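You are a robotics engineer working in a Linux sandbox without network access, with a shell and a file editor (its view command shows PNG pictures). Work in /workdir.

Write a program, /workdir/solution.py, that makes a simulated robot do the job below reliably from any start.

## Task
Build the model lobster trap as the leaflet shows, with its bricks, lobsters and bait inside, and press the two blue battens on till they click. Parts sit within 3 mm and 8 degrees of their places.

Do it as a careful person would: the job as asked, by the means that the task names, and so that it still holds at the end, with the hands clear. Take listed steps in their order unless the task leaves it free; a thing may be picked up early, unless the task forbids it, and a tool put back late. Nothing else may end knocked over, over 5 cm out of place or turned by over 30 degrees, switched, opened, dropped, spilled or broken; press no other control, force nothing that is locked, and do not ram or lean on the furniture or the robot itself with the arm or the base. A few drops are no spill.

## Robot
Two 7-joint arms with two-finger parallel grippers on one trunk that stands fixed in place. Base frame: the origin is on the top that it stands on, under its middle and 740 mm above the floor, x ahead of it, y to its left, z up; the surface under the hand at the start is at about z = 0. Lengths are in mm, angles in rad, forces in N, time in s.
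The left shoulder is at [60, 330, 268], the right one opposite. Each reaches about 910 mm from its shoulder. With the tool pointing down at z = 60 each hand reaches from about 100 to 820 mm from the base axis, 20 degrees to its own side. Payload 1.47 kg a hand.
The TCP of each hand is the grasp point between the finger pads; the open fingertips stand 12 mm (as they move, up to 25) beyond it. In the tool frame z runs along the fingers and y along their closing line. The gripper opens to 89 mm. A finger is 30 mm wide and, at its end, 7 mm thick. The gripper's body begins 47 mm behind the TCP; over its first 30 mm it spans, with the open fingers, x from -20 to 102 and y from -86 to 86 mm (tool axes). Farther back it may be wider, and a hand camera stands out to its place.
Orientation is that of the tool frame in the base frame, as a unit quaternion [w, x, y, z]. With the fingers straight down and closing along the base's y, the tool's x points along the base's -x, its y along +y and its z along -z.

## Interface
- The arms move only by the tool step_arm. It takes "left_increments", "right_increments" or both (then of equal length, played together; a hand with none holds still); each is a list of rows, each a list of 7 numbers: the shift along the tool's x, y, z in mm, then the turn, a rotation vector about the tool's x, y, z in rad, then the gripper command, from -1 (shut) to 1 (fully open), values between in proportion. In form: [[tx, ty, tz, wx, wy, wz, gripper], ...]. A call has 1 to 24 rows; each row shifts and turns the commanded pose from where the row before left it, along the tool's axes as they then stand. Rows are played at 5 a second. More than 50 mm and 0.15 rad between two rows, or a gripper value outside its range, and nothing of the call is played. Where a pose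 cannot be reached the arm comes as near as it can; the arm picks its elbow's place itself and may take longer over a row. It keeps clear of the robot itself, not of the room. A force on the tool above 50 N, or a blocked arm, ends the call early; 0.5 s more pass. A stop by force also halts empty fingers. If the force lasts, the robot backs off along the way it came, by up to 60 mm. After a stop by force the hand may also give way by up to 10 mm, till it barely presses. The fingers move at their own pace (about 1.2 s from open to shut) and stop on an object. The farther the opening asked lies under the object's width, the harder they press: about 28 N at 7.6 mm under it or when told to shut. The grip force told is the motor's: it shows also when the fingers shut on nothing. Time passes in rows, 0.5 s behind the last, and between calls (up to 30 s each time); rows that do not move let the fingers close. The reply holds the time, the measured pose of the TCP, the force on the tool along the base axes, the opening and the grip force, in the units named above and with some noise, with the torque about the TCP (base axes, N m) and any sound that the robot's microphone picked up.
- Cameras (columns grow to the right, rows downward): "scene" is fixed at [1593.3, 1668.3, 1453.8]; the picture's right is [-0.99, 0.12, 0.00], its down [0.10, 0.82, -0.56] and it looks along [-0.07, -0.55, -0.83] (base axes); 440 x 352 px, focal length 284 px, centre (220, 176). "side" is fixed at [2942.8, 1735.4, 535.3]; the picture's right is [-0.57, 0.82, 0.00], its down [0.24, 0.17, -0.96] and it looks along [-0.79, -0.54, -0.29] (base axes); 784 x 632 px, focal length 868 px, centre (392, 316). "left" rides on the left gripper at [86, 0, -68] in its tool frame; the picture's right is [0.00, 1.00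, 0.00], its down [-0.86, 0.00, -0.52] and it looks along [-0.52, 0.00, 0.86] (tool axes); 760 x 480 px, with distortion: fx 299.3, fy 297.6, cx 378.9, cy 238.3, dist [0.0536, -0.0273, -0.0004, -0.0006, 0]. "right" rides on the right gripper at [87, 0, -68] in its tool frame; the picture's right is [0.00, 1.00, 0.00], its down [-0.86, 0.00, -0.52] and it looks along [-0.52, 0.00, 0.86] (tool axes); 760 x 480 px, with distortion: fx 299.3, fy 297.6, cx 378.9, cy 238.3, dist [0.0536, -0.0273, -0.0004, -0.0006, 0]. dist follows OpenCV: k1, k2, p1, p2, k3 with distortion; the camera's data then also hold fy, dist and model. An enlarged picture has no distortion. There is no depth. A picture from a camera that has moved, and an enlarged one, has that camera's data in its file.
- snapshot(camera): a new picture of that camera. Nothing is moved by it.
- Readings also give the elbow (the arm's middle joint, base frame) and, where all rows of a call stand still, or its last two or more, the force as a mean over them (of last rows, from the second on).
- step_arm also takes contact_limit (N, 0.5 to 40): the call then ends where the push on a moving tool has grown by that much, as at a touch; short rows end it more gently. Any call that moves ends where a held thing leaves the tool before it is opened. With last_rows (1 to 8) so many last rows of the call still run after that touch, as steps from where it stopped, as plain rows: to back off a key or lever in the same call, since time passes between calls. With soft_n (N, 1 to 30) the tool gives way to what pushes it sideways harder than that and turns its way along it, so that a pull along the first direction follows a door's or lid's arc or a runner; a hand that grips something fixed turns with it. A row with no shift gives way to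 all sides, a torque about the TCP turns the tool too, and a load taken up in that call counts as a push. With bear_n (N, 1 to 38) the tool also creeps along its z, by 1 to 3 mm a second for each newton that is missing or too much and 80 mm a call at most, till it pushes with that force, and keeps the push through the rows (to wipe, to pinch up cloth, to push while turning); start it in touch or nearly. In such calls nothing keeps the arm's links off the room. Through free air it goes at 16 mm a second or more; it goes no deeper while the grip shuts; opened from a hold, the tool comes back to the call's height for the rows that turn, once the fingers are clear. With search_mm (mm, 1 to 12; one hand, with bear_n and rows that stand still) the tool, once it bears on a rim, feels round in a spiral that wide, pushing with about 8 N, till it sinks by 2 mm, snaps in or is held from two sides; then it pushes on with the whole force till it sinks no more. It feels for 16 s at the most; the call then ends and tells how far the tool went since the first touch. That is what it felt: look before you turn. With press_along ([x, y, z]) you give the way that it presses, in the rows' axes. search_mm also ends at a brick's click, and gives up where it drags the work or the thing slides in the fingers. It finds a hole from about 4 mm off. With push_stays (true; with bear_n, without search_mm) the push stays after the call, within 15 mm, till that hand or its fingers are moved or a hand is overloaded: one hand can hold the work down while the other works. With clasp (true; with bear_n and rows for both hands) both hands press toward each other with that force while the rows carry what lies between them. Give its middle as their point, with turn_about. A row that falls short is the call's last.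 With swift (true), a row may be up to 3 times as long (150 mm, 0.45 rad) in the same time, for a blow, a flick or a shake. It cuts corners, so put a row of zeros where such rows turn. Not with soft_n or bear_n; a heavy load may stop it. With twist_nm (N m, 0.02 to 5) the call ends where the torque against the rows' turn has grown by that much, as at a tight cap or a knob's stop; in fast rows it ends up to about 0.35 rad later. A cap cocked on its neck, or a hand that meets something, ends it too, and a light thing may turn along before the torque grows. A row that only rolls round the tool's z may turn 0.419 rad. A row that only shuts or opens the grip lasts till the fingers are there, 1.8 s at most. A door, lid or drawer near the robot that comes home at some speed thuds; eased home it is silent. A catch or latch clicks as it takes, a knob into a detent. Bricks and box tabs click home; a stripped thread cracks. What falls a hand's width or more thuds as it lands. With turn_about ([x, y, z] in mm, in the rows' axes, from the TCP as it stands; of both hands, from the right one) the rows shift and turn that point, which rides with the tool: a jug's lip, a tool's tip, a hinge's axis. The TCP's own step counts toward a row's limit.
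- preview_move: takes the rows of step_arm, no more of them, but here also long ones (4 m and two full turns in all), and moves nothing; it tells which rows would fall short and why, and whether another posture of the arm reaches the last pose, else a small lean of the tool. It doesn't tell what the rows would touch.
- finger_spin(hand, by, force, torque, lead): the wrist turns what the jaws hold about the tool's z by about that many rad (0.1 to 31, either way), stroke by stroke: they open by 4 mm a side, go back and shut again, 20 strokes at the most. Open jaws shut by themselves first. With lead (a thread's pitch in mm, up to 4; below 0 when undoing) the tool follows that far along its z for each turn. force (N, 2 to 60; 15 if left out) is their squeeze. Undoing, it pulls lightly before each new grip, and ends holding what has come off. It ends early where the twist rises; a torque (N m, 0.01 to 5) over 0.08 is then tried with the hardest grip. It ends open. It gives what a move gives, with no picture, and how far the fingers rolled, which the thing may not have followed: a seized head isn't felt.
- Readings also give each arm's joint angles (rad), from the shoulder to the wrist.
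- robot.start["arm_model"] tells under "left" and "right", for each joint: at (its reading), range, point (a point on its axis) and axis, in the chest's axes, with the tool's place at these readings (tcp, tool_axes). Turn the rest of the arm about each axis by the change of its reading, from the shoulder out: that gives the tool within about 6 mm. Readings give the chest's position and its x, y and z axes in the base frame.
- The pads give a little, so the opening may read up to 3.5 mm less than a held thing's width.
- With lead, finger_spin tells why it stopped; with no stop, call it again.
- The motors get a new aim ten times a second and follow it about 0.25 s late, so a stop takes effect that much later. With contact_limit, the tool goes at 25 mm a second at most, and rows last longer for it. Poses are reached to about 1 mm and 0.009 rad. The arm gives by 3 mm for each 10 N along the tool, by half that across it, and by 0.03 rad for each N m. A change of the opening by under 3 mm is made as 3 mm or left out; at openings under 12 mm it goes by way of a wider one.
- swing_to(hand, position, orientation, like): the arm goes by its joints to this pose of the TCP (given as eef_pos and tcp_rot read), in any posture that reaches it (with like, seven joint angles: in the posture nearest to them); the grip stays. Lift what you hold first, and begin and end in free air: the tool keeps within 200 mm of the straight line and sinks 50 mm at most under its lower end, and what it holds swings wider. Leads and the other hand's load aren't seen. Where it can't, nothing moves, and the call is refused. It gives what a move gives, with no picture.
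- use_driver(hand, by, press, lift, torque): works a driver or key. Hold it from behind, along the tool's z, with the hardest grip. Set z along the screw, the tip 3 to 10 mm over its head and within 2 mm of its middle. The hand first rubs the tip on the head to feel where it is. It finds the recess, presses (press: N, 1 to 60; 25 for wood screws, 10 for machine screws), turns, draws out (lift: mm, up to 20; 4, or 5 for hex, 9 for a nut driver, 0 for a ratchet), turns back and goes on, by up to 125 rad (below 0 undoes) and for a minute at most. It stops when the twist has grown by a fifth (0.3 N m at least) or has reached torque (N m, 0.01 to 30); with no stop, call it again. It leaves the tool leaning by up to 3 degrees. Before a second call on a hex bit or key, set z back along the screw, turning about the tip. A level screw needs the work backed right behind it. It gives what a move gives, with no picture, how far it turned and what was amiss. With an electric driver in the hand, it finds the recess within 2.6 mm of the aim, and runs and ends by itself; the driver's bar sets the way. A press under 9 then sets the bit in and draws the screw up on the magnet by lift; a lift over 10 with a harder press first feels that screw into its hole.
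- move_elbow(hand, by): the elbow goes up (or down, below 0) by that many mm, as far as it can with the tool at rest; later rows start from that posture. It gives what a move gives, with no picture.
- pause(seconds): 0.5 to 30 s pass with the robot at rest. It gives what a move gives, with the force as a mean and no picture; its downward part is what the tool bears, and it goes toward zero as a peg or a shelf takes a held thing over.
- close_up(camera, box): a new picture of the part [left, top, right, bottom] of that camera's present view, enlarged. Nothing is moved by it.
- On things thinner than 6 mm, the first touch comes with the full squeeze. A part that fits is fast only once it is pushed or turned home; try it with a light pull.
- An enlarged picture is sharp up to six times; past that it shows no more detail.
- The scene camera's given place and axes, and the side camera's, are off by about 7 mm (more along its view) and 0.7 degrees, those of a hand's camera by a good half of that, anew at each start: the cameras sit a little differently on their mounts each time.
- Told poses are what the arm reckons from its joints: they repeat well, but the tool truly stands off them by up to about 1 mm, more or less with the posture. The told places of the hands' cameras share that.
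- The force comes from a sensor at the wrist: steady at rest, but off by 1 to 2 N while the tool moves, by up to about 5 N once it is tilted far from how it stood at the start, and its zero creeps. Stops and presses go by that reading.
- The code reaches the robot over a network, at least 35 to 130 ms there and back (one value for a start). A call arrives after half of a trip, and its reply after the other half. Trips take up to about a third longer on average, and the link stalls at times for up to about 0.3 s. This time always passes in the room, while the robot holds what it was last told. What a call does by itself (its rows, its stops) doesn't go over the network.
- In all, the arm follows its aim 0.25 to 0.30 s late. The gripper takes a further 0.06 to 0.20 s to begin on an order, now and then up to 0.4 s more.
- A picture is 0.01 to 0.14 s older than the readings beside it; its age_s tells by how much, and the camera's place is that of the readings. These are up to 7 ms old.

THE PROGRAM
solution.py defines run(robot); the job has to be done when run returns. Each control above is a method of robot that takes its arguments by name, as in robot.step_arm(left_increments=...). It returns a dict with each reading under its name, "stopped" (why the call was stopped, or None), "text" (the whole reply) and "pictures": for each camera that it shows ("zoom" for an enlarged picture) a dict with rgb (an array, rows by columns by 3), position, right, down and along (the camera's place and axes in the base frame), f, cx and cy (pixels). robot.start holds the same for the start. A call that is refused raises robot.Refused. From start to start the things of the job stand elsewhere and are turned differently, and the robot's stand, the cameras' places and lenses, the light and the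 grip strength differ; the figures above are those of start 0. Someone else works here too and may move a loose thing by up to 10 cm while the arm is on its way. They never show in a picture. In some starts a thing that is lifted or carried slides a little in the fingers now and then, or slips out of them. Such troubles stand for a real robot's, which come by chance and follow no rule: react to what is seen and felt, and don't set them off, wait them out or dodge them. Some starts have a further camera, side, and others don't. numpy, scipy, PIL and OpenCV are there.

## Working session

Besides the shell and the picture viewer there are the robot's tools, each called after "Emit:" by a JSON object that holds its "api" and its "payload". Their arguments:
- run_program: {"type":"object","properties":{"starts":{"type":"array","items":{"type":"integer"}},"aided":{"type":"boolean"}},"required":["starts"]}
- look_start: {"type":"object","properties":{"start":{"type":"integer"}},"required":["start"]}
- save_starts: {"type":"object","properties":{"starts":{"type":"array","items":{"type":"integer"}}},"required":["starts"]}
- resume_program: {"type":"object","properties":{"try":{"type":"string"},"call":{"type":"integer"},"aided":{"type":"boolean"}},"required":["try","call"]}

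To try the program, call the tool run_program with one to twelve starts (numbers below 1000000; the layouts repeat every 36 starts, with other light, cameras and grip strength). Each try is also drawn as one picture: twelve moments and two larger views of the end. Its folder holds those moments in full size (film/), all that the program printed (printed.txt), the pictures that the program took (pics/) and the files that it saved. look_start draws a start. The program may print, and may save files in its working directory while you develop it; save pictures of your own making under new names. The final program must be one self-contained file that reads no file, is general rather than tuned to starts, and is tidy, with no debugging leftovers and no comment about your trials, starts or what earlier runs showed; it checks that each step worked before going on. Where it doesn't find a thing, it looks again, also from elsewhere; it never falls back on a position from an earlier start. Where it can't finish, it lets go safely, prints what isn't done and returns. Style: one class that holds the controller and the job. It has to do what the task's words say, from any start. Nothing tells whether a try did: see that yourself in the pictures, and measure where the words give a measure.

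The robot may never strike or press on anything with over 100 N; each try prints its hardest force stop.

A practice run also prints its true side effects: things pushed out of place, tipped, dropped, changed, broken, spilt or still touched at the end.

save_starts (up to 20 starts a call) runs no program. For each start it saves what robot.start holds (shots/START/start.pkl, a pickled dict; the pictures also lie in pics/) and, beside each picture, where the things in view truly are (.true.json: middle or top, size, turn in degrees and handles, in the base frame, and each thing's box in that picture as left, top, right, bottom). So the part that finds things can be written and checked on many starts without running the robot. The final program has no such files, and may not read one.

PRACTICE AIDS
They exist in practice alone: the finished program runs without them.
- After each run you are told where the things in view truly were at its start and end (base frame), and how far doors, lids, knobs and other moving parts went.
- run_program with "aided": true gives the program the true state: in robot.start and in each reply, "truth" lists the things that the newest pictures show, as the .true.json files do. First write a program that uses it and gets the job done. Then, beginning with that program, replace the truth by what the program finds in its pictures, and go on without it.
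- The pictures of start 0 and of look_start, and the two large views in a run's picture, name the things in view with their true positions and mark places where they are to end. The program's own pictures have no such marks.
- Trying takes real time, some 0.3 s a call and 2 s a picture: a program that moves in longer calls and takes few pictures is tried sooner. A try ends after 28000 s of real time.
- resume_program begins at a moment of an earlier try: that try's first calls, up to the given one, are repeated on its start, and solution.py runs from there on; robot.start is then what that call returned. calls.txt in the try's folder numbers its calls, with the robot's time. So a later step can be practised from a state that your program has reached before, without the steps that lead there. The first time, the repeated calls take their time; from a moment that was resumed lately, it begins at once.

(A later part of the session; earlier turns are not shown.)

```bash
cd /workdir && sed -n 781,1080p src/f_job.py; cat src/z_dev.py
```

```text
            self.hover(hand, tool)
            if not (self.feel_to(hand, shifted(tool, Z * 20)) and self.feel_to(hand, tool, 2.5, 5)):
                raise Setback("the fingertips don't get down behind a part")
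        if not self.feel_to(hand, shifted(tool, shift), force=5):
            self.shunned.append(tool)
        self.feel_to(hand, shifted(self.tool(hand), -8 * unit(shift)))
        self.rise(hand)
        self.review(self.focus + shift / 2)

    def make_room(self, thing, goal):
        """Takes away what crowds a part's goal; or gets the part, which the fingers can't get at, into the open."""
        parts = self.hindrances(thing, goal, firm_holds(thing.sort))
        if parts == []:
            if push := self.shoving(thing):
                return self.shove(*push)
            parts = self.hindrances(thing, thing.pose)
            parts = parts and parts + [thing]
        if not parts:
            raise Setback(f"the fingers can't get at the {thing.sort.name} or its seat")
        for each in parts:
            self.clear_away(each)

    def fetch(self, sort, seat):
        """Gets a part of a sort into a hand, held so that it can go into the seat; or makes a move that leads to that."""
        goal = self.floor.pose @ seat
        thing, plans, final = self.choose(sort, goal) or (self.loose(sort.name)[0], None, False)
        self.focus = middle_of(thing)
        if not plans or self.lying_over(thing, goal):
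            self.make_room(thing, goal)
        elif final:
            self.pick(thing, plans[0], len(plans) == 1)
            for first, second in pairwise(plans):
                self.hand_over(first, second)
            self.load.seat, self.load.goal = seat, invert(self.floor.pose) @ plans[-1].goal
        else:
            self.lay_down(thing, plans[0])

    # ------------------------------------------------------------ setting a part down

    def faces(self, hand, point):
        """Whether a hand's camera has a point well in view."""
        x, y, z = apply(invert(self.aim[hand] @ CAMERA), point)
        return abs(x) < 0.4 * z and -0.3 * z < y < 0.22 * z and z < 600 and self.gap(hand) > 80

    def watch(self, hand, sort, goal, hold):
        """Puts a hand's camera where it tells most about a part that the other hand holds over its goal.
        Tells whether there is such a place."""
        worker, point, tool = other(hand), apply(goal, sort.shape.middle), goal @ hold
        stops = [shifted(tool, Z * z) for z in (0, 60, 130)]
        if not self.load:
            raised = shifted(self.aim[worker], Z * 70)
            stops += list(thinned(np.array([raised] + glide(raised, stops[-1], 100)), 6))
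        joints = np.vstack([clear_postures(self.arm[worker], np.array(stops), self.tall())[0], self.joints(worker)])
        others = self.balls(worker, joints).reshape(-1, 4)
        tools, joints, room = self.viewpoints(hand, point, (330, 390, 470, 560), (35, 50), others)
        efforts = np.abs(joints - self.joints(hand)).max(1) / 25 + np.maximum(0, 0.5 - room)
        if self.faces(hand, point) and ball_gap(self.balls(hand, self.joints(hand)[None]), others)[0] > 30:
            tools, efforts = np.concatenate([tools, self.aim[hand][None]]), np.r_[efforts, -0.15]
        if not len(tools):
            return False
        efforts += sum(np.linalg.norm((tools - failed)[:, :3, 3], axis=1) < 100 for failed in self.shunned)
        part, tool = (shifted(each, Z * (sort.entry + 8)) for each in (goal, tool))
        screens = [(hand_shape(self.gap(worker)), tool, 1.5), (CAMERA_SHAPE, tool, 3)] + self.screens(point)
        known = np.linalg.inv(held_doubt(sort, tool, invert(hold), 3, 2))
        known = known.T @ known + insight(sort.shape, part, (tool @ CAMERA)[:3, 3], screens)
        levers = np.array([np.c_[np.eye(3), np.cross(np.eye(3), corner).T][:2] for corner in thinned(sort.shape.corners, 12)])
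        doubts = [np.trace(levers @ np.linalg.inv(known + insight(sort.shape, part, eye, screens)) @ levers.transpose(0, 2, 1),
                           axis1=1, axis2=2).mean() for eye in (tools @ CAMERA)[:, :3, 3]]
        best = np.argmin(0.5 * np.log(doubts) + efforts)
        if best < len(joints):
            self.opening[hand] = OPEN
            with self.trying(tools[best]):
                self.travel(hand, tools[best], False)
        return True

    def fit_trap(self, views, shift, start):
        others = self.screens(start[:3, 3], *self.built())
        if self.load:
            others.append((self.load.thing.sort.shape, self.tool(self.load.hand) @ self.load.pose, 2))
        sigma = doubt(start, shift, min(shift, 1), shift / 200, min(shift, 1) / 300, self.assembly.middle)
        return fit_pose(self.assembly, start, views, others, sigma)

    def fit_load(self, views):
        """Measures how the part sits between the fingers, and tells whether the views show it."""
        load, tool = self.load, self.tool(self.load.hand)
        sort, screens, best = load.thing.sort, self.screens(tool[:3, 3]), None
        for slide, aside in ((0.7, 0.9), (4, 1.2), (12, 8)):
            if best is None or slide < 10 or grade(best) < SURE:
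                fit = fit_pose(sort.shape, tool @ load.pose, views, screens, held_doubt(sort, tool, load.pose, slide, aside))
                best = fit if best is None or grade(fit) > grade(best) + 0.04 else best
        if grade(best) > SEEN:
            load.pose = invert(tool) @ best.pose
        return grade(best) > SEEN

    def link_views(self, views):
        """Fits the trap in the views of both hands. Gives the move that takes the second view to agree with the first."""
        second = self.fit_trap(views[1:], 4, self.floor.pose)
        first = self.fit_trap(views[:1], 2, second.pose)
        if min(first.share, second.share) < 0.3:
            raise Setback("the trap isn't where it was")
        link = first.pose @ invert(second.pose)
        views[1].pose = link @ views[1].pose
        self.move_floor(first.pose)
        return link, first.pose

    def release(self):
        load, self.load = self.load, None
        load.thing.pose = self.tool(load.hand) @ load.pose
        self.focus = middle_of(load.thing)
        self.set_fingers(load.hand, slack_opening(load.width))
        self.retreat(load.hand)

    def set_down(self, goal):
        """Lowers the carried part onto a place till it touches, and lets it go."""
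        hand, tool = self.load.hand, goal @ invert(self.load.pose)
        self.hover(hand, tool)
        if self.feel_to(hand, shifted(tool, Z * 14)):
            self.feel_to(hand, shifted(tool, -Z * 1.5), 2.5, 4)
        self.release()

    def put_back(self):
        """Sets the carried part down where it came from or, if the arm can't get there, on a free spot."""
        load = self.load
        spots = self.free_spots(load.thing, load.origin[:3, :3], self.table_room(load.thing), [load.hand])
        for where in [load.origin] + [where for where, _ in spots]:
            with suppress(NoWay):
                return self.set_down(where)
        raise NoWay(f"there is no place to put the {load.thing.sort.name} down")

    def insert(self):
        """Lowers the carried part into its seat, steering by both cameras, and lets it go."""
        load, self.focus = self.load, middle_of(self.floor)
        hand, thing, sort, seat = load.hand, load.thing, load.thing.sort, load.goal
        load.tries += 1
        self.hover(hand, self.floor.pose @ seat @ invert(load.pose))
        if not self.watch(other(hand), sort, self.floor.pose @ seat, invert(load.pose)):
            raise Setback("there is no place to watch from")
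        thing.pose = self.tool(hand) @ load.pose
        views = [self.look(each, np.vstack([corners_of(thing, 15), corners_of(self.floor, 15)])) for each in (hand, other(hand))]
        link, trap = self.link_views(views)
        if not self.fit_load(views):
            raise Setback(f"the {sort.name} isn't to be seen in the hand")
        for attempt in range(3):
            if not self.feel_to(hand, shifted(trap @ seat @ invert(load.pose), Z * (sort.entry + 8))):
                raise Setback(f"something is in the way of the {sort.name}")
            thing.pose = self.tool(hand) @ load.pose
            points = np.vstack([corners_of(thing, 30), corners_of(Record(sort=sort, pose=trap @ seat), 50)])
            views = [self.look(each, points) for each in (hand, other(hand))]
            views[1].pose = link @ views[1].pose
            fit = self.fit_trap(views, 1.5, trap)
            if fit.share < 0.3 or not self.fit_load(views):
                raise Setback(f"the {sort.name} or the trap has moved")
            trap = fit.pose
            self.move_floor(trap)
            if self.lower(trap @ seat @ invert(load.pose), attempt > 0 and load.tries == 1):
                return self.release()
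        self.shunned.append(self.aim[other(hand)])
        raise Setback(f"the {sort.name} doesn't go into its seat")

    def lower(self, goal, feel_round):
        """Brings the tool down to a pose and tells whether the carried part has gone home; if not, it is eased off."""
        hand, sort = self.load.hand, self.load.thing.sort

        def short():
            return self.tool(hand)[2, 3] - goal[2, 3]

        self.feel_to(hand, shifted(goal, Z * (sort.entry + 2.5)), 2.5)
        self.feel_to(hand, shifted(goal, -Z * 1.5), 2.5, 6)
        if feel_round and short() > NEARLY_HOME:
            self.send(hand, np.zeros((4, 6)), bear_n=8, search_mm=3, press_along=(-goal[2, :3]).tolist())
            self.aim[hand] = self.tool(hand)
        if (3.5 if sort.name == "batten" else 1.5) < short() < sort.entry - 2:
            self.feel_to(hand, shifted(goal, -Z * 14), 1.5, 12)
        if short() < NEARLY_HOME:
            return True
        self.play(hand, glide(self.aim[hand], shifted(self.aim[hand], Z * 5), 2.5))
        return False

    def confirm(self, hand, thing, seat):
        """Checks with both cameras that a part sits in its seat."""
        sort = thing.sort
        thing.pose = self.floor.pose @ seat
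        views = [self.look(each, corners_of(thing, 70)) for each in (hand, other(hand))]
        start = self.link_views(views)[1] @ seat
        fit = self.fit_seated(thing, start, views)
        thing.pose = fit.pose
        if grade(fit) < SEEN or not seated(sort, fit.pose, start):
            raise Setback(f"the {sort.name} doesn't sit in its seat")

    def press(self, batten):
        """Presses on a batten with the shut fingertips, ever harder, till it clicks."""
        self.focus, along = middle_of(batten), batten.pose[:3, 0]
        tools = np.array([pose(self.focus + Z * (5 + tip_depth(0)), DOWN, np.arctan2(along[1], along[0]) + half)
                          for half in (0, np.pi)])
        costs = {(hand, k): cost + np.linalg.norm((self.aim[hand] - tools[k]) / (1, 1, 1, 100))
                 for hand in HANDS for k, cost in enumerate(reach_costs(self.arm[hand], tools, self.tall()))}
        hand, k = min(costs, key=costs.get)
        self.set_fingers(hand, 0)
        self.hover(hand, tools[k], 16)
        self.feel_to(hand, shifted(tools[k], Z * 5))
        self.feel_to(hand, shifted(tools[k], -Z * 14), 2, 6)
        for _ in range(14):
            force, astray = np.linalg.norm(self.readings[hand + "_ft_force"]), (self.tool(hand) - tools[k])[:3, 3]
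            if self.clicked or force > HARDEST or np.linalg.norm(astray) > 6:
                break
            self.play(hand, [shifted(self.aim[hand], -astray * (0.5, 0.5, 0) - Z * 3)] * 2)
        self.play(hand, glide(self.aim[hand], shifted(self.tool(hand), Z * 10), 5))
        self.rise(hand)
        if not self.clicked:
            if force > HARDEST:
                batten.sort, batten.pose = SIDED_BATTEN, min(like_poses(KINDS["batten"], batten.pose), key=lambda p: p[2, 2])
            raise Setback("the batten doesn't click")

    # ------------------------------------------------------------ the job

    def secure(self, thing, seat):
        """Takes a part that sits in a seat as fitted, a batten once it is pressed home."""
        if thing.sort.name == "batten" and not self.clicked:
            self.press(thing)
        self.set_seat(thing, seat)
        self.clicked, self.shunned = False, []

    def advance(self):
        """Makes the next move toward the finished trap."""
        if not self.load:
            for (sort, seat), thing in product(self.open_seats(), self.loose()):
                if thing.sort.name == sort.name and seated(thing.sort, thing.pose, self.floor.pose @ seat):
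                    self.secure(thing, seat)
            for sort, seat in self.open_seats()[:1]:
                self.search(sort.name)
                self.fetch(sort, seat)
        if load := self.load:
            self.insert()
            if not (load.thing.sort.name == "batten" and self.clicked):
                self.confirm(load.hand, load.thing, load.seat)
            self.secure(load.thing, load.seat)
        if self.jostled:
            self.review(middle_of(self.floor))
            self.jostled = False

    def clear_hands(self, keep):
        """Brings both hands up; a carried part goes back over the place it came from, and down there unless it is kept."""
        for hand in sorted(HANDS, key=self.carries):
            self.aim[hand] = self.tool(hand)
            self.rise(hand) if self.carries(hand) else self.retreat(hand)
        if self.load and keep:
            with suppress(NoWay):
                self.travel(self.load.hand, self.lifted(self.load.hand, self.load.origin @ invert(self.load.pose)))
        elif self.load:
            trouble = self.focus
            self.put_back()
            self.review(self.focus)
            self.focus = trouble

    def recover(self):
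        """Clears the hands after a setback and looks at what has come of it."""
        self.jostled = bool(self.fitted())
        self.clear_hands(self.load is not None and self.load.seat is not None and self.load.tries < 3)
        if self.bare_table is not None:
            self.review(self.focus)
        if self.load and self.load.seat is not self.open_seats()[0][1]:
            self.clear_hands(False)

    def persist(self, action, *arguments):
        """Tries an action again and again, with a fresh look after each setback."""
        trouble = None
        for _ in range(ATTEMPTS):
            try:
                if trouble:
                    self.recover()
                return action(*arguments)
            except Setback as setback:
                trouble = setback
        raise DeadEnd(str(trouble))

    def stand_back(self):
        self.clear_hands(False)
        for hand in HANDS:
            self.opening[hand] = OPEN
            self.park(hand)

    def build(self):
        try:
            self.persist(self.survey)
            for _ in range(MOVES):
                self.persist(self.advance)
                if not self.open_seats():
                    break
            else:
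                raise DeadEnd("the parts don't come to lie so that they can be fitted")
        except DeadEnd as reason:
            print(f"Stopped because {reason}. Not fitted: {', '.join(sort.name for sort, _ in self.open_seats())}.")
        try:
            self.persist(self.stand_back)
        except DeadEnd as reason:
            print(f"The hands couldn't be parked because {reason}.")


def run(robot):
    TrapBuilder(robot).build()


# ---- dev tail
import pickle as _pk, time as _t, traceback as _tb, resource as _rs, os as _os
cv2.setNumThreads(1)
np.set_printoptions(precision=2, suppress=True, linewidth=200)
_L = open('log.txt', 'w'); _F = open('fits.pkl', 'wb'); _P = _pk.Pickler(_F); _S = Record(calls=0, pics=0, depth=0, t=0, T0=_t.time(), fits=0, quiet=0)
def _log(*a):
    print('%d %.0f %.0f %.0f' % (_S.calls + CALL0, _S.t, _t.process_time(), _t.time() - _S.T0), ' ' * _S.depth, *a, file=_L, flush=True)
def _name(form):
    return next((n for n, k in KINDS.items() if k.shape is form), 'trap')
_fit = fit_pose
def fit_pose(form, start, views, others, sigma):
    f = _fit(form, start, views, others, sigma)
    if not _S.quiet:
        _P.dump((form, start, [(v.n, v.pose, v.cast) for v in views], list(others), sigma, f)); _F.flush()
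        d = apply(f.pose, form.middle) - apply(start, form.middle)
        _log('#%d' % _S.fits, _name(form), [v.n for v in views], 'sh %.2f ti %.2f n %d' % (f.share, f.tint, f.count), 'd', d, 'deg', np.degrees(turn_vector(f.pose[:3, :3] @ start[:3, :3].T)))
        _S.fits += 1
    return f
def _finder(inner, label):
    def outer(sort, *a):
        _S.quiet += 1; r = inner(sort, *a); _S.quiet -= 1; views = a[-3]
        if r: _P.dump((sort.shape, r[0].pose, [(v.n, v.pose, v.cast) for v in views], list(a[-1]), a[-2], r[0])); _F.flush(); _S.fits += 1
        _log(label, '#%d' % (_S.fits - 1) if r else '', sort.name, [v.n for v in views], ' '.join('%.2f/%.2f%s' % (f.share, f.tint, apply(f.pose, sort.shape.middle).round()) for f in r[:STOCK.get(sort.name, 1) + 1]))
        return r
    return outer
locate, locate_fallen = _finder(locate, 'locate'), _finder(locate_fallen, 'fallen')
_view_of = view_of
def view_of(picture, blockers):
    v = _view_of(picture, blockers); v.n = _S.pics; _S.pics += 1
    _P.dump(Record(n=v.n, picture={k: x for k, x in picture.items() if k != 'rgb'}, blockers=blockers)); _F.flush()
    return v
def _traced(name):
    inner = getattr(TrapBuilder, name)
    def outer(self, *a, **k):
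        _log(name, *[x if isinstance(x, (str, int, float)) else getattr(x, 'name', None) or (x[:3, 3] if getattr(x, 'shape', 0) == (4, 4) else x if getattr(x, 'shape', 0) == (3,) else '') for x in a]); _S.depth += 1
        try:
            return inner(self, *a, **k)
        except (Setback, DeadEnd) as e:
            if not getattr(e, 'told', 0): _log('SETBACK', e); e.told = 1
            raise
        finally:
            _S.depth -= 1
    setattr(TrapBuilder, name, outer)
for _n in 'survey review search fetch pick hand_over handover detour insert lower press confirm watch park swing inspect release set_down recover stand_back audit clear_away lay_down make_room shove shoving'.split():
    _traced(_n)
class Dev(TrapBuilder):
    dropping = None
    def call(self, control, **a):
        class Spy:
            Refused = robot_.Refused
            def __getattr__(_, name):
                def go(**a):
                    try: r = getattr(robot_, name)(**a)
                    except robot_.Refused: _S.calls += 1; raise
                    self.readings.update(r); self.told(name, a, r); return r
                return go
        self.robot = Spy()
        if _S.calls > LIMIT: _log('LIMIT'); raise KeyboardInterrupt
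        return super().call(control, **a)
    def told(self, control, a, r):
        _S.calls += 1; _S.t = r.get('time_s', _S.t)
        extra = [l for l in r['text'].split('\n') if not l.startswith(('time_s', 'left_', 'right_', 'chest', 'left joints allow', 'right joints allow', 'hardest press'))]
        if control == 'close_up':
            if r.get('truth'): _pk.dump(r['truth'], open('truth%d.pkl' % _S.pics, 'wb'))
            if any(l.startswith('heard') for l in extra): _log('> look', extra)
        else:
            h = a.get('hand') or ('left' if 'left_increments' in a else 'right')
            _log('>', control[:4], h[0], len(a.get(h + '_increments', ())), a.get('contact_limit', a.get('by', '')), np.array(r[h + '_eef_pos']), 'e', twist_between(self.aim[h], self.tool(h))[:3].round(1), 'F', np.array(r[h + '_ft_force']), 'g', r[h + '_finger_gap'], 'q3 %.2f q7 %.2f' % tuple(self.joints(h)[[2, 6]]), 'L%.0f' % ball_gap(link_balls(self.arm[h], self.joints(h)[None])[:, 1:], self.tall())[0], ' | '.join(extra).replace('the force on the tool changed by as much as was asked; the commanded pose now lies on the row\'s line, as far along as the tool got', 'TOUCH')[:300])
    def calibrate(self, views):
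        _S.quiet += 1
        try: super().calibrate(views)
        finally: _S.quiet -= 1
        _log('mount', *[m * (1, 1, 1, 1e3, 1e3, 1e3) for m in self.mount.values()], middle_of(self.floor), *self.cast.values())
    def choose(self, sort, goal):
        r = super().choose(sort, goal)
        if not r: _log('plan none'); return r
        thing, plans, final = r
        for p in plans: _log('plan', p.hand, round(p.cost, 2), p.width, p.opening, middle_of(thing), 'z', p.tool[:3, 2], 'to', apply(p.goal, sort.shape.middle), 'z', (p.goal @ p.hold)[:3, 2], final)
        return thing, plans, final
    def insert(self):
        if DROP and DROP[0].isdigit(): DROP[:] = np.random.default_rng(int(abs(self.floor.pose[0, 3]) * 1000)).choice(PARTS[1:], int(DROP[0]), replace=False).tolist(); _log('TO DROP', DROP)
        if self.load.thing.sort.name in DROP:
            DROP.remove(self.load.thing.sort.name); self.dropping = np.random.default_rng(int(abs(self.floor.pose[0, 3]) * 100) + len(DROP)).uniform(0.2, 0.8)
        return super().insert()
    def lower(self, goal, feel_round):
        return super().lower(shifted(goal, turn(Z * _S.calls) @ X * OFFSET * 0 + turn(Z * len(self.built())) @ X * OFFSET), feel_round)
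    def play(self, hand, path, **options):
        if self.dropping and self.carries(hand):
            k = int(self.dropping * len(path)) + 1; self.dropping = None; _log('FORCED DROP')
            super().play(hand, path[:k], **options); self.set_fingers(hand, self.load.width + 8); self.set_fingers(hand, 0)
        return super().play(hand, path, **options)
    def state(self):
        return dict(things=[(t.sort.name, t.pose, t.seat, t.stray, t.sort is SIDED_BATTEN) for t in self.things], mount=self.mount, aim=self.aim, opening=self.opening, bare=np.packbits(self.bare_table), bshape=self.bare_table.shape, table=self.table, cast=self.cast,
                    lens={h: {k: (v if k != 'rgb' else v.shape) for k, v in l.items()} for h, l in self.lens.items()}, arm=self.arm, readings={k: v for k, v in self.readings.items() if k.startswith(('left_', 'right_'))})
    def survey(self):
        if STATE is None: super().survey()
    def hindrances(self, thing, *a):
        r = super().hindrances(thing, *a)
        _log('HINDRANCES', thing.sort.name, r and [(e.sort.name, middle_of(e)) for e in r])
        return r
    def way_out(self, thing, plan):
        r = super().way_out(thing, plan)
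        if r.any(): _log('WAYOUT', r)
        return r
    def secure(self, thing, seat):
        super().secure(thing, seat); _log('DONE', thing.sort.name)
    def advance(self):
        if not self.load: _pk.dump(self.state(), open('state%d.pkl' % (_S.calls + CALL0), 'wb')); _log('STATE', _S.calls + CALL0, 'rss', _rs.getrusage(0).ru_maxrss >> 10)
        if UNTIL in [sort.name for sort, _ in self.open_seats()[:1]]: raise KeyboardInterrupt
        super().advance()
def run(robot):
    global robot_, CALL0
    robot_ = robot
    if STATE is None: b = Dev(robot)
    else:
        CALL0, s = min([(k, _pk.loads(__import__('base64').b64decode(v))) for k, v in STATE.items()], key=lambda e: sum(np.abs(np.subtract(e[1]['readings'][h + '_eef_pos'], robot.start[h + '_eef_pos'])).sum() for h in HANDS)); b = Dev.__new__(Dev)
        b.readings, b.arm, b.mount, b.aim, b.opening, b.load = dict(robot.start), s['arm'], s['mount'], s['aim'], s['opening'], None
        b.lens = {h: dict(l, rgb=np.zeros(l['rgb'], np.uint8)) for h, l in s['lens'].items()}
        b.bare_table = np.unpackbits(s['bare'])[:np.prod(s['bshape'])].reshape(s['bshape']) > 0
        b.table, b.cast, b.focus, b.shunned, b.clicked, b.jostled = s['table'], s['cast'], MEETING, [], False, False
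        b.things = [Record(sort=SIDED_BATTEN if t[4:] == (True,) else KINDS[t[0]], pose=t[1], seat=None if t[2] is None else min(KINDS[t[0]].seats, key=lambda e: np.linalg.norm((e - t[2])[:2, 3])), stray=t[3:4] == (True,)) for t in s['things']]; b.floor = next(t for t in b.things if t.sort.name == 'floor')
        b.assembly = joined([(t.sort.shape, invert(b.floor.pose) @ t.pose) for t in b.built()])
    try: b.build()
    except KeyboardInterrupt: pass
    except Exception: _log(_tb.format_exc()); print(_tb.format_exc()[-600:])
    _log('END rss', _rs.getrusage(0).ru_maxrss >> 10)
```

```bash
cd /workdir && sed -n 1,330p src/d_sight.py
```

```text
# ---------------------------------------------------------------- pictures

# the hue (degrees) and saturation of each colour in glaring light, at its palest and at its deepest; then their spread
COLOURS = {"wood": ((50, 0.15), (35, 0.35), (33, 0.88), 0.05), "buoy": ((50, 0.3), (45, 0.55), (48, 0.95), 0.045),
           "bead": ((11, 0.16), (20, 0.62), (27, 0.93), 0.035), "brick": ((10, 0.32), (11, 0.55), (18, 0.88), 0.035),
           "lobster": ((0, 0.3), (1, 0.45), (8, 0.93), 0.045), "batten": ((210, 0.45), (210, 0.55), (210, 0.9), 0.07),
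           "tray": ((140, 0.15), (140, 0.22), (145, 0.4), 0.07), "table": ((210, 0.15), (210, 0.22), (210, 0.35), 0.07),
           "paper": ((0, 0), (0, 0), (50, 0.1), 0.06)}
GLARE = 225
CHROMAS = (-0.18, 0.16), (-0.27, -0.16)  # log(red / green) and log(blue / green) of the table and of the trays


def view_of(picture, blockers):
    """An undistorted picture with its camera; blockers are bodies (shape, pose, growth) that may stand in the way."""
    told = pose(picture["position"], upright(np.transpose([picture[axis] for axis in ("right", "down", "along")])))
    smooth = cv2.GaussianBlur(picture["rgb"].astype(np.float32), (0, 0), 0.9)
    return Record(smooth=smooth, told=told, pose=told, f=picture["f"], blockers=blockers, maps={}, cast=np.zeros(2),
                  centre=np.array([picture["cx"], picture["cy"]]) - 0.5)


def edge_field(smooth):
    """The strength of edges times the cosine and the sine of twice their normal's direction."""
    root = np.sqrt(smooth + 20)
    gx, gy = (cv2.Sobel(root, cv2.CV_32F, *order, scale=0.125) for order in ((1, 0), (0, 1)))
    cosine, sine = (gx * gx - gy * gy) @ np.ones(3, np.float32), (gx * gy) @ np.full(3, 2, np.float32)
    return cv2.merge([cosine, sine]) / (np.hypot(cosine, sine) + 0.12)[..., None]


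def edge_map(view, level):
    """The view's edge field, blurred and shrunk by two to the power of level."""
    if level not in view.maps:
        view.maps[level] = cv2.pyrDown(edge_map(view, level - 1)) if level else edge_field(view.smooth)
    return view.maps[level]


def colour_cast(views):
    """By how much a camera shifts the chroma, judged from the table's and the trays' together."""
    pixels = np.log(np.vstack([view.smooth[::6, ::6].reshape(-1, 3) for view in views]) + 6)
    chroma, ticks = pixels[:, ::2] - pixels[:, 1:2], np.linspace(-0.355, 0.355, 72)
    table, tray = (cv2.GaussianBlur(np.histogram2d(*(chroma - known).T, ticks)[0], (0, 0), 4) for known in CHROMAS)
    return ticks[list(np.unravel_index(np.argmax(table * np.sqrt(tray)), table.shape))] + 0.005


@lru_cache(maxsize=None)
def colour_table(colours):
    """How likely (0 to 255) each hue and saturation is to be one of the colours, without glare and with it."""
    def shade(hue, saturation):
        return saturation * np.exp(1j * np.radians(hue))

    shades, likely = shade(np.arange(361)[:, None, None], np.linspace(0, 1, 101)[:, None]), {}
    for name, (glaring, pale, deep, spread) in COLOURS.items():
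        distances = [np.abs(shades - np.linspace(shade(*pale), shade(*end), 30)).min(2) for end in (deep, glaring)]
        likely[name] = np.exp(-0.5 * (np.minimum.accumulate(distances) / spread) ** 2)
    return np.uint8(255 * np.minimum(sum(map(likely.get, colours)) / (np.max(list(likely.values()), 0) + 0.003), 1))


def colour_map(view, colours):
    """How likely (0 to 255) each pixel is to have one of the colours."""
    if colours not in view.maps:
        balanced = (view.smooth + 6) * np.exp(-np.insert(view.cast, 1, 0), dtype=np.float32)
        hue, saturation, value = cv2.split(cv2.cvtColor(balanced, cv2.COLOR_RGB2HSV))
        view.maps[colours] = colour_table(colours)[np.int32(value > GLARE), np.int32(hue + 0.5), np.int32(100 * saturation + 0.5)]
    return view.maps[colours]


def sample(image, pixels):
    return cv2.remap(image, np.asarray(pixels, np.float32), None, cv2.INTER_LINEAR, borderMode=cv2.BORDER_REPLICATE)


def project(view, points):
    """Pixels and depths of points in the base frame."""
    local = (points - view.pose[:3, 3]) @ view.pose[:3, :3]
    depth = np.maximum(local[..., 2], 1.0)
    return local[..., :2] / depth[..., None] * view.f + view.centre, depth


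def in_picture(view, points):
    pixels, depth = project(view, points)
    return ((pixels > 5) & (pixels < np.array(view.smooth.shape[1::-1]) - 6)).all(-1) & (depth > 20)


def hidden(eye, points, bodies):
    """Which points lie behind or inside one of the bodies, given as (shape, pose, growth)."""
    def passing(start, rays, middle, reach):
        nearest = np.clip(rays @ (middle - start) / (rays * rays).sum(1), 0, 1)
        return ((start - middle + rays * nearest[:, None]) ** 2).sum(1) < reach ** 2

    result = np.zeros(len(points), bool)
    for form, where, growth in bodies:
        start, rays = apply(invert(where), eye), (points - eye) @ where[:3, :3]
        index = np.flatnonzero(~result & passing(start, rays, form.middle, form.radius + 2 * abs(growth)))
        for part in form.solids if len(index) else ():
            height = part.planes[:, :3] @ start + part.planes[:, 3] - growth
            slope = part.planes[:, :3] @ rays[index].T
            cut = -height[:, None] / np.where(np.abs(slope) < 1e-9, 1e-9, slope)
            enter, leave = np.where(slope <= -1e-9, cut, 0).max(0), np.where(slope <= -1e-9, 1, cut).min(0)
            result[index] |= np.maximum(enter, 0) < np.minimum(leave, 1)
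    return result


def facing_edges(form, eye):
    """The edge points of a shape that would show from a place in its own frame."""
    towards = eye - form.edges[:, :3]
    first, second = ((towards * form.edges[:, k:k + 3]).sum(1) > 0 for k in (6, 9))
    return np.flatnonzero(np.where(form.edges[:, 12] > 0, first | second, first ^ second))


def mouths(edges):
    """Edge points, with the rims of holes raised to their faces."""
    return edges[:, :3] + edges[:, 6:9] * edges[:, 13:]


def visible_edges(view, form, where, others, most):
    """Indices of the edge points that the view shows, up to about the number given."""
    eye = view.pose[:3, 3]
    index = facing_edges(form, apply(invert(where), eye))
    index = thinned(index[in_picture(view, apply(where, form.edges[index, :3]))], 2 * most)
    bodies = [(form, where, -0.25)] + others + view.blockers
    return index[~hidden(eye, apply(where, mouths(form.edges[index])), bodies)]


def visible_inner(view, form, where, others):
    """The points inside a shape at which the view should show its colour."""
    points = apply(where, form.inner)
    return form.inner[in_picture(view, points) & ~hidden(view.pose[:3, 3], points, others + view.blockers)]


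def pixel_slopes(view, where, local):
    """The pixels of a body's points, their depths, and how the pixels move with a twist of the body."""
    pixels, depth = project(view, apply(where, local))
    lens = np.concatenate([np.tile(np.eye(2) * view.f, (len(local), 1, 1)), (view.centre - pixels)[..., None]], 2)
    by_shift = lens / depth[:, None, None] @ view.pose[:3, :3].T @ where[:3, :3]
    return pixels, depth, np.concatenate([by_shift, np.cross(local[:, None], by_shift)], 2)


def edge_normals(slopes, edges):
    return unit((slopes[..., :3] @ edges[:, 3:6, None])[:, ::-1, 0]) * (-1, 1)


def doubled(normals):
    return np.c_[normals[:, 0] ** 2 - normals[:, 1] ** 2, 2 * normals[:, 0] * normals[:, 1]].astype(np.float32)


# ---------------------------------------------------------------- fitting shapes to pictures

def evened(slopes):
    """Weights that favour the few edge points which alone pin down some way of moving."""
    lever = (slopes @ np.linalg.inv(slopes.T @ slopes + np.diag([3.0] * 3 + [3e3] * 3)) * slopes).sum(1)
    return 0.5 + 0.5 * lever / max(lever.mean(), 1e-9)


def pose_scores(form, where, twists, views, others, blur):
    """How well edges and colour agree with the views for each twist of a pose; blur is in mm."""
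    edge, tint, edge_count, tint_count = 0, 0, 30, 10
    twists = twists.astype(np.float32)
    for view in views:
        edges = form.edges[visible_edges(view, form, where, others, 700 // (len(views) + 1))]
        if len(edges):
            pixels, depth, slopes = pixel_slopes(view, where, edges[:, :3])
            normals = edge_normals(slopes, edges)
            weights = evened((normals[:, None] @ slopes)[:, 0] * depth[:, None] / view.f)
            level = int(np.clip(np.rint(np.log2(blur * view.f / np.median(depth))), 0, 5))
            moved = (twists @ slopes.reshape(-1, 6).T.astype(np.float32) + pixels.ravel()) / 2 ** level
            field = sample(edge_map(view, level), moved.reshape(len(twists), -1, 2))
            edge = edge + field.reshape(len(twists), -1) @ (doubled(normals) * weights[:, None]).ravel()
            edge_count += len(edges)
        inner = thinned(visible_inner(view, form, where, others), 60)
        if len(inner):
            pixels, _, slopes = pixel_slopes(view, where, inner)
            moved = (twists @ slopes.reshape(-1, 6).T + pixels.ravel()).reshape(len(twists), -1, 2)
            tint = tint + sample(colour_map(view, form.colours), moved).sum(1) / 255
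            tint_count += len(inner)
    return np.zeros(len(twists)) + edge / edge_count + 0.4 * tint / tint_count


def search_pose(form, start, views, others, sigma):
    """The best pose found by ever narrower random draws; sigma maps normal draws to twists of the start."""
    rng = np.random.default_rng(0)
    extent = np.linalg.norm(sigma[:3]) + 0.5 * form.radius * np.linalg.norm(sigma[3:])
    rounds = int(np.clip(np.log(max(extent, 0.1) / 0.5) / np.log(1.7), 1, 8))
    where, parents, offset = start, np.zeros((1, 6)), np.zeros(6)
    for stage in range(rounds):
        scale = 1.3 / 1.7 ** stage
        count = 900 if stage == 0 else 400
        draws = np.vstack([parents, parents[np.arange(count) % len(parents)] + scale * rng.normal(size=(count, 6))])
        scores = pose_scores(form, where, (draws - offset) @ sigma.T, views, others, 0.1 * extent * scale)
        parents = draws[np.argsort(0.003 * (draws ** 2).sum(1) - scores)[:max(3, 14 - 3 * stage)]]
        where, offset = twisted(where, sigma @ (parents[0] - offset)), parents[0]
    return where


def nearest_edges(view, colours, pixels, normals, spread):
    """For each edge point, the offset in pixels to the likeliest edge in the picture, and that edge's merit."""
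    reach = int(np.clip(2.5 * np.median(spread), 3, 40))
    steps = np.arange(-reach - 2, reach + 3)
    across = pixels[:, None] + normals[:, None] * steps[None, :, None]
    along = normals[:, None, ::-1] * (-1, 1)
    colour = sum(sample(view.smooth, across + along * k) for k in (-1.5, 0, 1.5)) / 3
    change = np.linalg.norm(colour[:, 2:] - colour[:, :-2], axis=2)
    strength = change / (2 * np.sqrt(colour.mean((1, 2))[:, None] + 20))
    left, middle, right = strength[:, :-2], strength[:, 1:-1], strength[:, 2:]
    tint = sample(colour_map(view, colours), across) / 255
    merit = np.where((middle >= left) & (middle > right) & (middle > 0.25), middle / (middle + 0.8), 0)
    merit = merit * (0.15 + 0.85 * np.maximum(tint[:, :-4], tint[:, 4:]))
    offset = steps[2:-2] + 0.5 * (right - left) / np.maximum(2 * middle - left - right, 1e-6)
    best = (merit * np.exp(-0.5 * np.minimum((offset / spread[:, None]) ** 2, 50))).argmax(1)
    rows = np.arange(len(best))
    return np.where(merit[rows, best] > 0, offset[rows, best], 0), merit[rows, best]


def edge_equations(view, form, where, index, spread_mm):
    """Misses (mm) of a shape's edges in a view, their weights, and their slopes for a twist of the shape."""
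    edges = form.edges[index]
    pixels, depth, slopes = pixel_slopes(view, where, edges[:, :3])
    normals, scale = edge_normals(slopes, edges), view.f / depth
    spread = np.maximum(spread_mm * scale, 0.8)
    offset, merit = nearest_edges(view, form.colours, pixels, normals, spread)
    weight = merit / (1 + (offset / spread) ** 2) ** 2 / (0.3 ** 2 + (0.6 / scale) ** 2)
    return Record(miss=offset / scale, weight=weight, slope=(normals[:, None] @ slopes)[:, 0] / scale[:, None],
                  found=np.minimum(merit / 0.4, 1) * (np.abs(offset) < np.maximum(0.6 * scale, 1.1)))


def found_share(sets):
    """The share of edges found. It is low too where those that pin down some shift are not, as at a strip's ends."""
    found, shifts = np.concatenate([e.found for e in sets]), np.vstack([e.slope[:, :3] for e in sets])
    weakest = eigh((shifts.T * found) @ shifts + 3 * np.eye(3), shifts.T @ shifts + 3 * np.eye(3))[0][0]
    return min(sum(e.found @ evened(e.slope) for e in sets) / (len(found) + 5), 1.6 * weakest)


def fit_pose(form, start, views, others, sigma):
    """Moves a shape onto its edges in the views, from a start whose doubt is sigma (as in search_pose).

    Gives the pose, the share of visible edges found, their number, the share of its colour, and the weight of
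    the evidence for twists of the pose.
    """
    where, evidence, share, count = search_pose(form, start, views, others, sigma), np.zeros((6, 6)), 0.0, 0
    trust = np.linalg.inv(sigma @ sigma.T + np.diag([1e-6] * 3 + [1e-10] * 3))
    for stage, spread in enumerate((1.0, 0.8, 0.6, 0.5, 0.4, 0.35)):
        if stage % 3 == 0:
            indices = [visible_edges(view, form, where, others, 1600 // (len(views) + 1)) for view in views]
        sets = [edge_equations(view, form, where, index, spread) for view, index in zip(views, indices) if len(index)]
        if sets:
            evidence = sum((e.slope.T * e.weight) @ e.slope for e in sets) / 6
            pull = trust @ twist_between(where, start) + sum((e.slope.T * e.weight) @ e.miss for e in sets) / 6
            where = twisted(where, np.linalg.solve(trust + evidence, pull))
            share, count = found_share(sets), sum(len(e.found) for e in sets)
    inner = [(view, apply(where, visible_inner(view, form, where, others))) for view in views]
    tint = [value for view, points in inner if len(points)
            for value in sample(colour_map(view, form.colours), project(view, points)[0][None])[0]]
    return Record(pose=where, share=share, count=count, tint=np.mean(tint) / 255 if tint else 0.0, evidence=evidence)


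def insight(form, where, eye, bodies):
    """The weight of the evidence for twists of a shape's pose that a picture from a place would give."""
    local = apply(invert(where), eye)
    edges = form.edges[thinned(facing_edges(form, local), 80)]
    edges = edges[~hidden(eye, apply(where, mouths(edges)), bodies)]
    normals = unit(np.cross(edges[:, 3:6], edges[:, :3] - local))
    slopes = np.c_[normals, np.cross(edges[:, :3], normals)]
    return slopes.T @ slopes / (1 + np.linalg.norm(local) / 200) ** 2


def doubt(where, shift, rise, spin, tilt, about=None):
    """The sigma of a pose that is unsure sideways, in height, about the vertical and in tilt, round a point of it."""
    back = where[:3, :3].T
    sigma = np.zeros((6, 6))
    sigma[:3, :3], sigma[3:, 3:] = back * (shift, shift, rise), back * (tilt, tilt, spin)
    if about is not None:
        sigma[:3, 3:] = np.cross(about, sigma[3:, 3:].T).T
    return sigma


# ---------------------------------------------------------------- finding shapes on the table

CELL = 2.5


def free_pixels(view):
    """1 where no blocker stands before the camera."""
    height, width = view.smooth.shape[:2]
    if "free" not in view.maps:
        pixels = np.dstack(np.meshgrid(np.arange(4, width, 8), np.arange(4, height, 8)))
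        rays = np.c_[(pixels.reshape(-1, 2) - view.centre) / view.f, np.ones(pixels.size // 2)]
        free = ~hidden(view.pose[:3, 3], apply(view.pose, 300 * rays), view.blockers).reshape(pixels.shape[:2])
        view.maps["free"] = cv2.erode(free.astype(np.float32), None)
    return cv2.resize(view.maps["free"], (width, height))


def plan_view(views, area, z, colours):
    """Edge field and colour share of the level plane at z as the views agree on it, over the box round an area
    (a convex outline); columns run along x."""
    (x0, y0), (x1, y1) = area.min(0), area.max(0)
    size = int((x1 - x0) / CELL), int((y1 - y0) / CELL)
    total, weights = 0, 0.3
    for view in views:
        lens = np.array([[view.f, 0, view.centre[0]], [0, view.f, view.centre[1]], [0, 0, 1]])
        plane = lens @ invert(view.pose)[:3] @ np.array([[CELL, 0, x0], [0, CELL, y0], [0, 0, z], [0, 0, 1]])
        step = view.f * CELL / max(view.pose[2, 3] - z, 50)
        stack = cv2.merge([view.smooth, colour_map(view, colours) / np.float32(255)])
        stack, free = (cv2.warpPerspective(image, plane, size, flags=cv2.INTER_LINEAR | cv2.WARP_INVERSE_MAP)
                       for image in (cv2.blur(stack, (int(step) | 1,) * 2), free_pixels(view)))
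        ahead = plane[2, 0] * np.arange(size[0]) + plane[2, 1] * np.arange(size[1])[:, None] + plane[2, 2] > 50
        weight = cv2.erode(free * ahead, None)[..., None]
        total = total + weight * np.dstack([edge_field(np.ascontiguousarray(stack[..., :3])), stack[..., 3] - 0.5])
        weights = weights + weight
    return (total / weights).astype(np.float32)


def table_outline(views, area):
    """The outline of the table's top, a little widened."""
    top = (plan_view(views, area, 0, ("table", "tray"))[..., 2] > 0.1).astype(np.uint8)
    top = cv2.dilate(cv2.erode(top, np.ones((5, 5))), np.ones((17, 17)))
    _, labels, stats, _ = cv2.connectedComponentsWithStats(top)
    sizes = stats[1:, cv2.CC_STAT_AREA]
    cells = np.argwhere(np.isin(labels, 1 + np.flatnonzero(sizes > 0.15 * sizes.max(initial=0))))[:, ::-1]
    return area.min(0) + CELL * cv2.convexHull(np.float32(cells))[:, 0] if len(cells) else area


def top_view(form, rest):
    """What shows of a resting shape from above: level edges (place, normal), and points of its top."""
    eye = apply(rest, form.middle) + Z * 1e5
    edges = form.edges[facing_edges(form, apply(invert(rest), eye))]
    for above, growth in ((0, -0.25), (20, 0.5)):
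        edges = edges[~hidden(eye, apply(rest, mouths(edges)) + Z * above, [(form, rest, growth)])]
    tangents = edges[:, 3:6] @ rest[:3, :3].T
    level = np.abs(tangents[:, 2]) < 0.7
    ground = relief([(form, shifted(rest, Z * 100))], eye, form.radius, CELL, 0)
    top = np.c_[ground.corner + CELL * np.argwhere(ground.heights > 0), ground.heights[ground.heights > 0] - 100]
```

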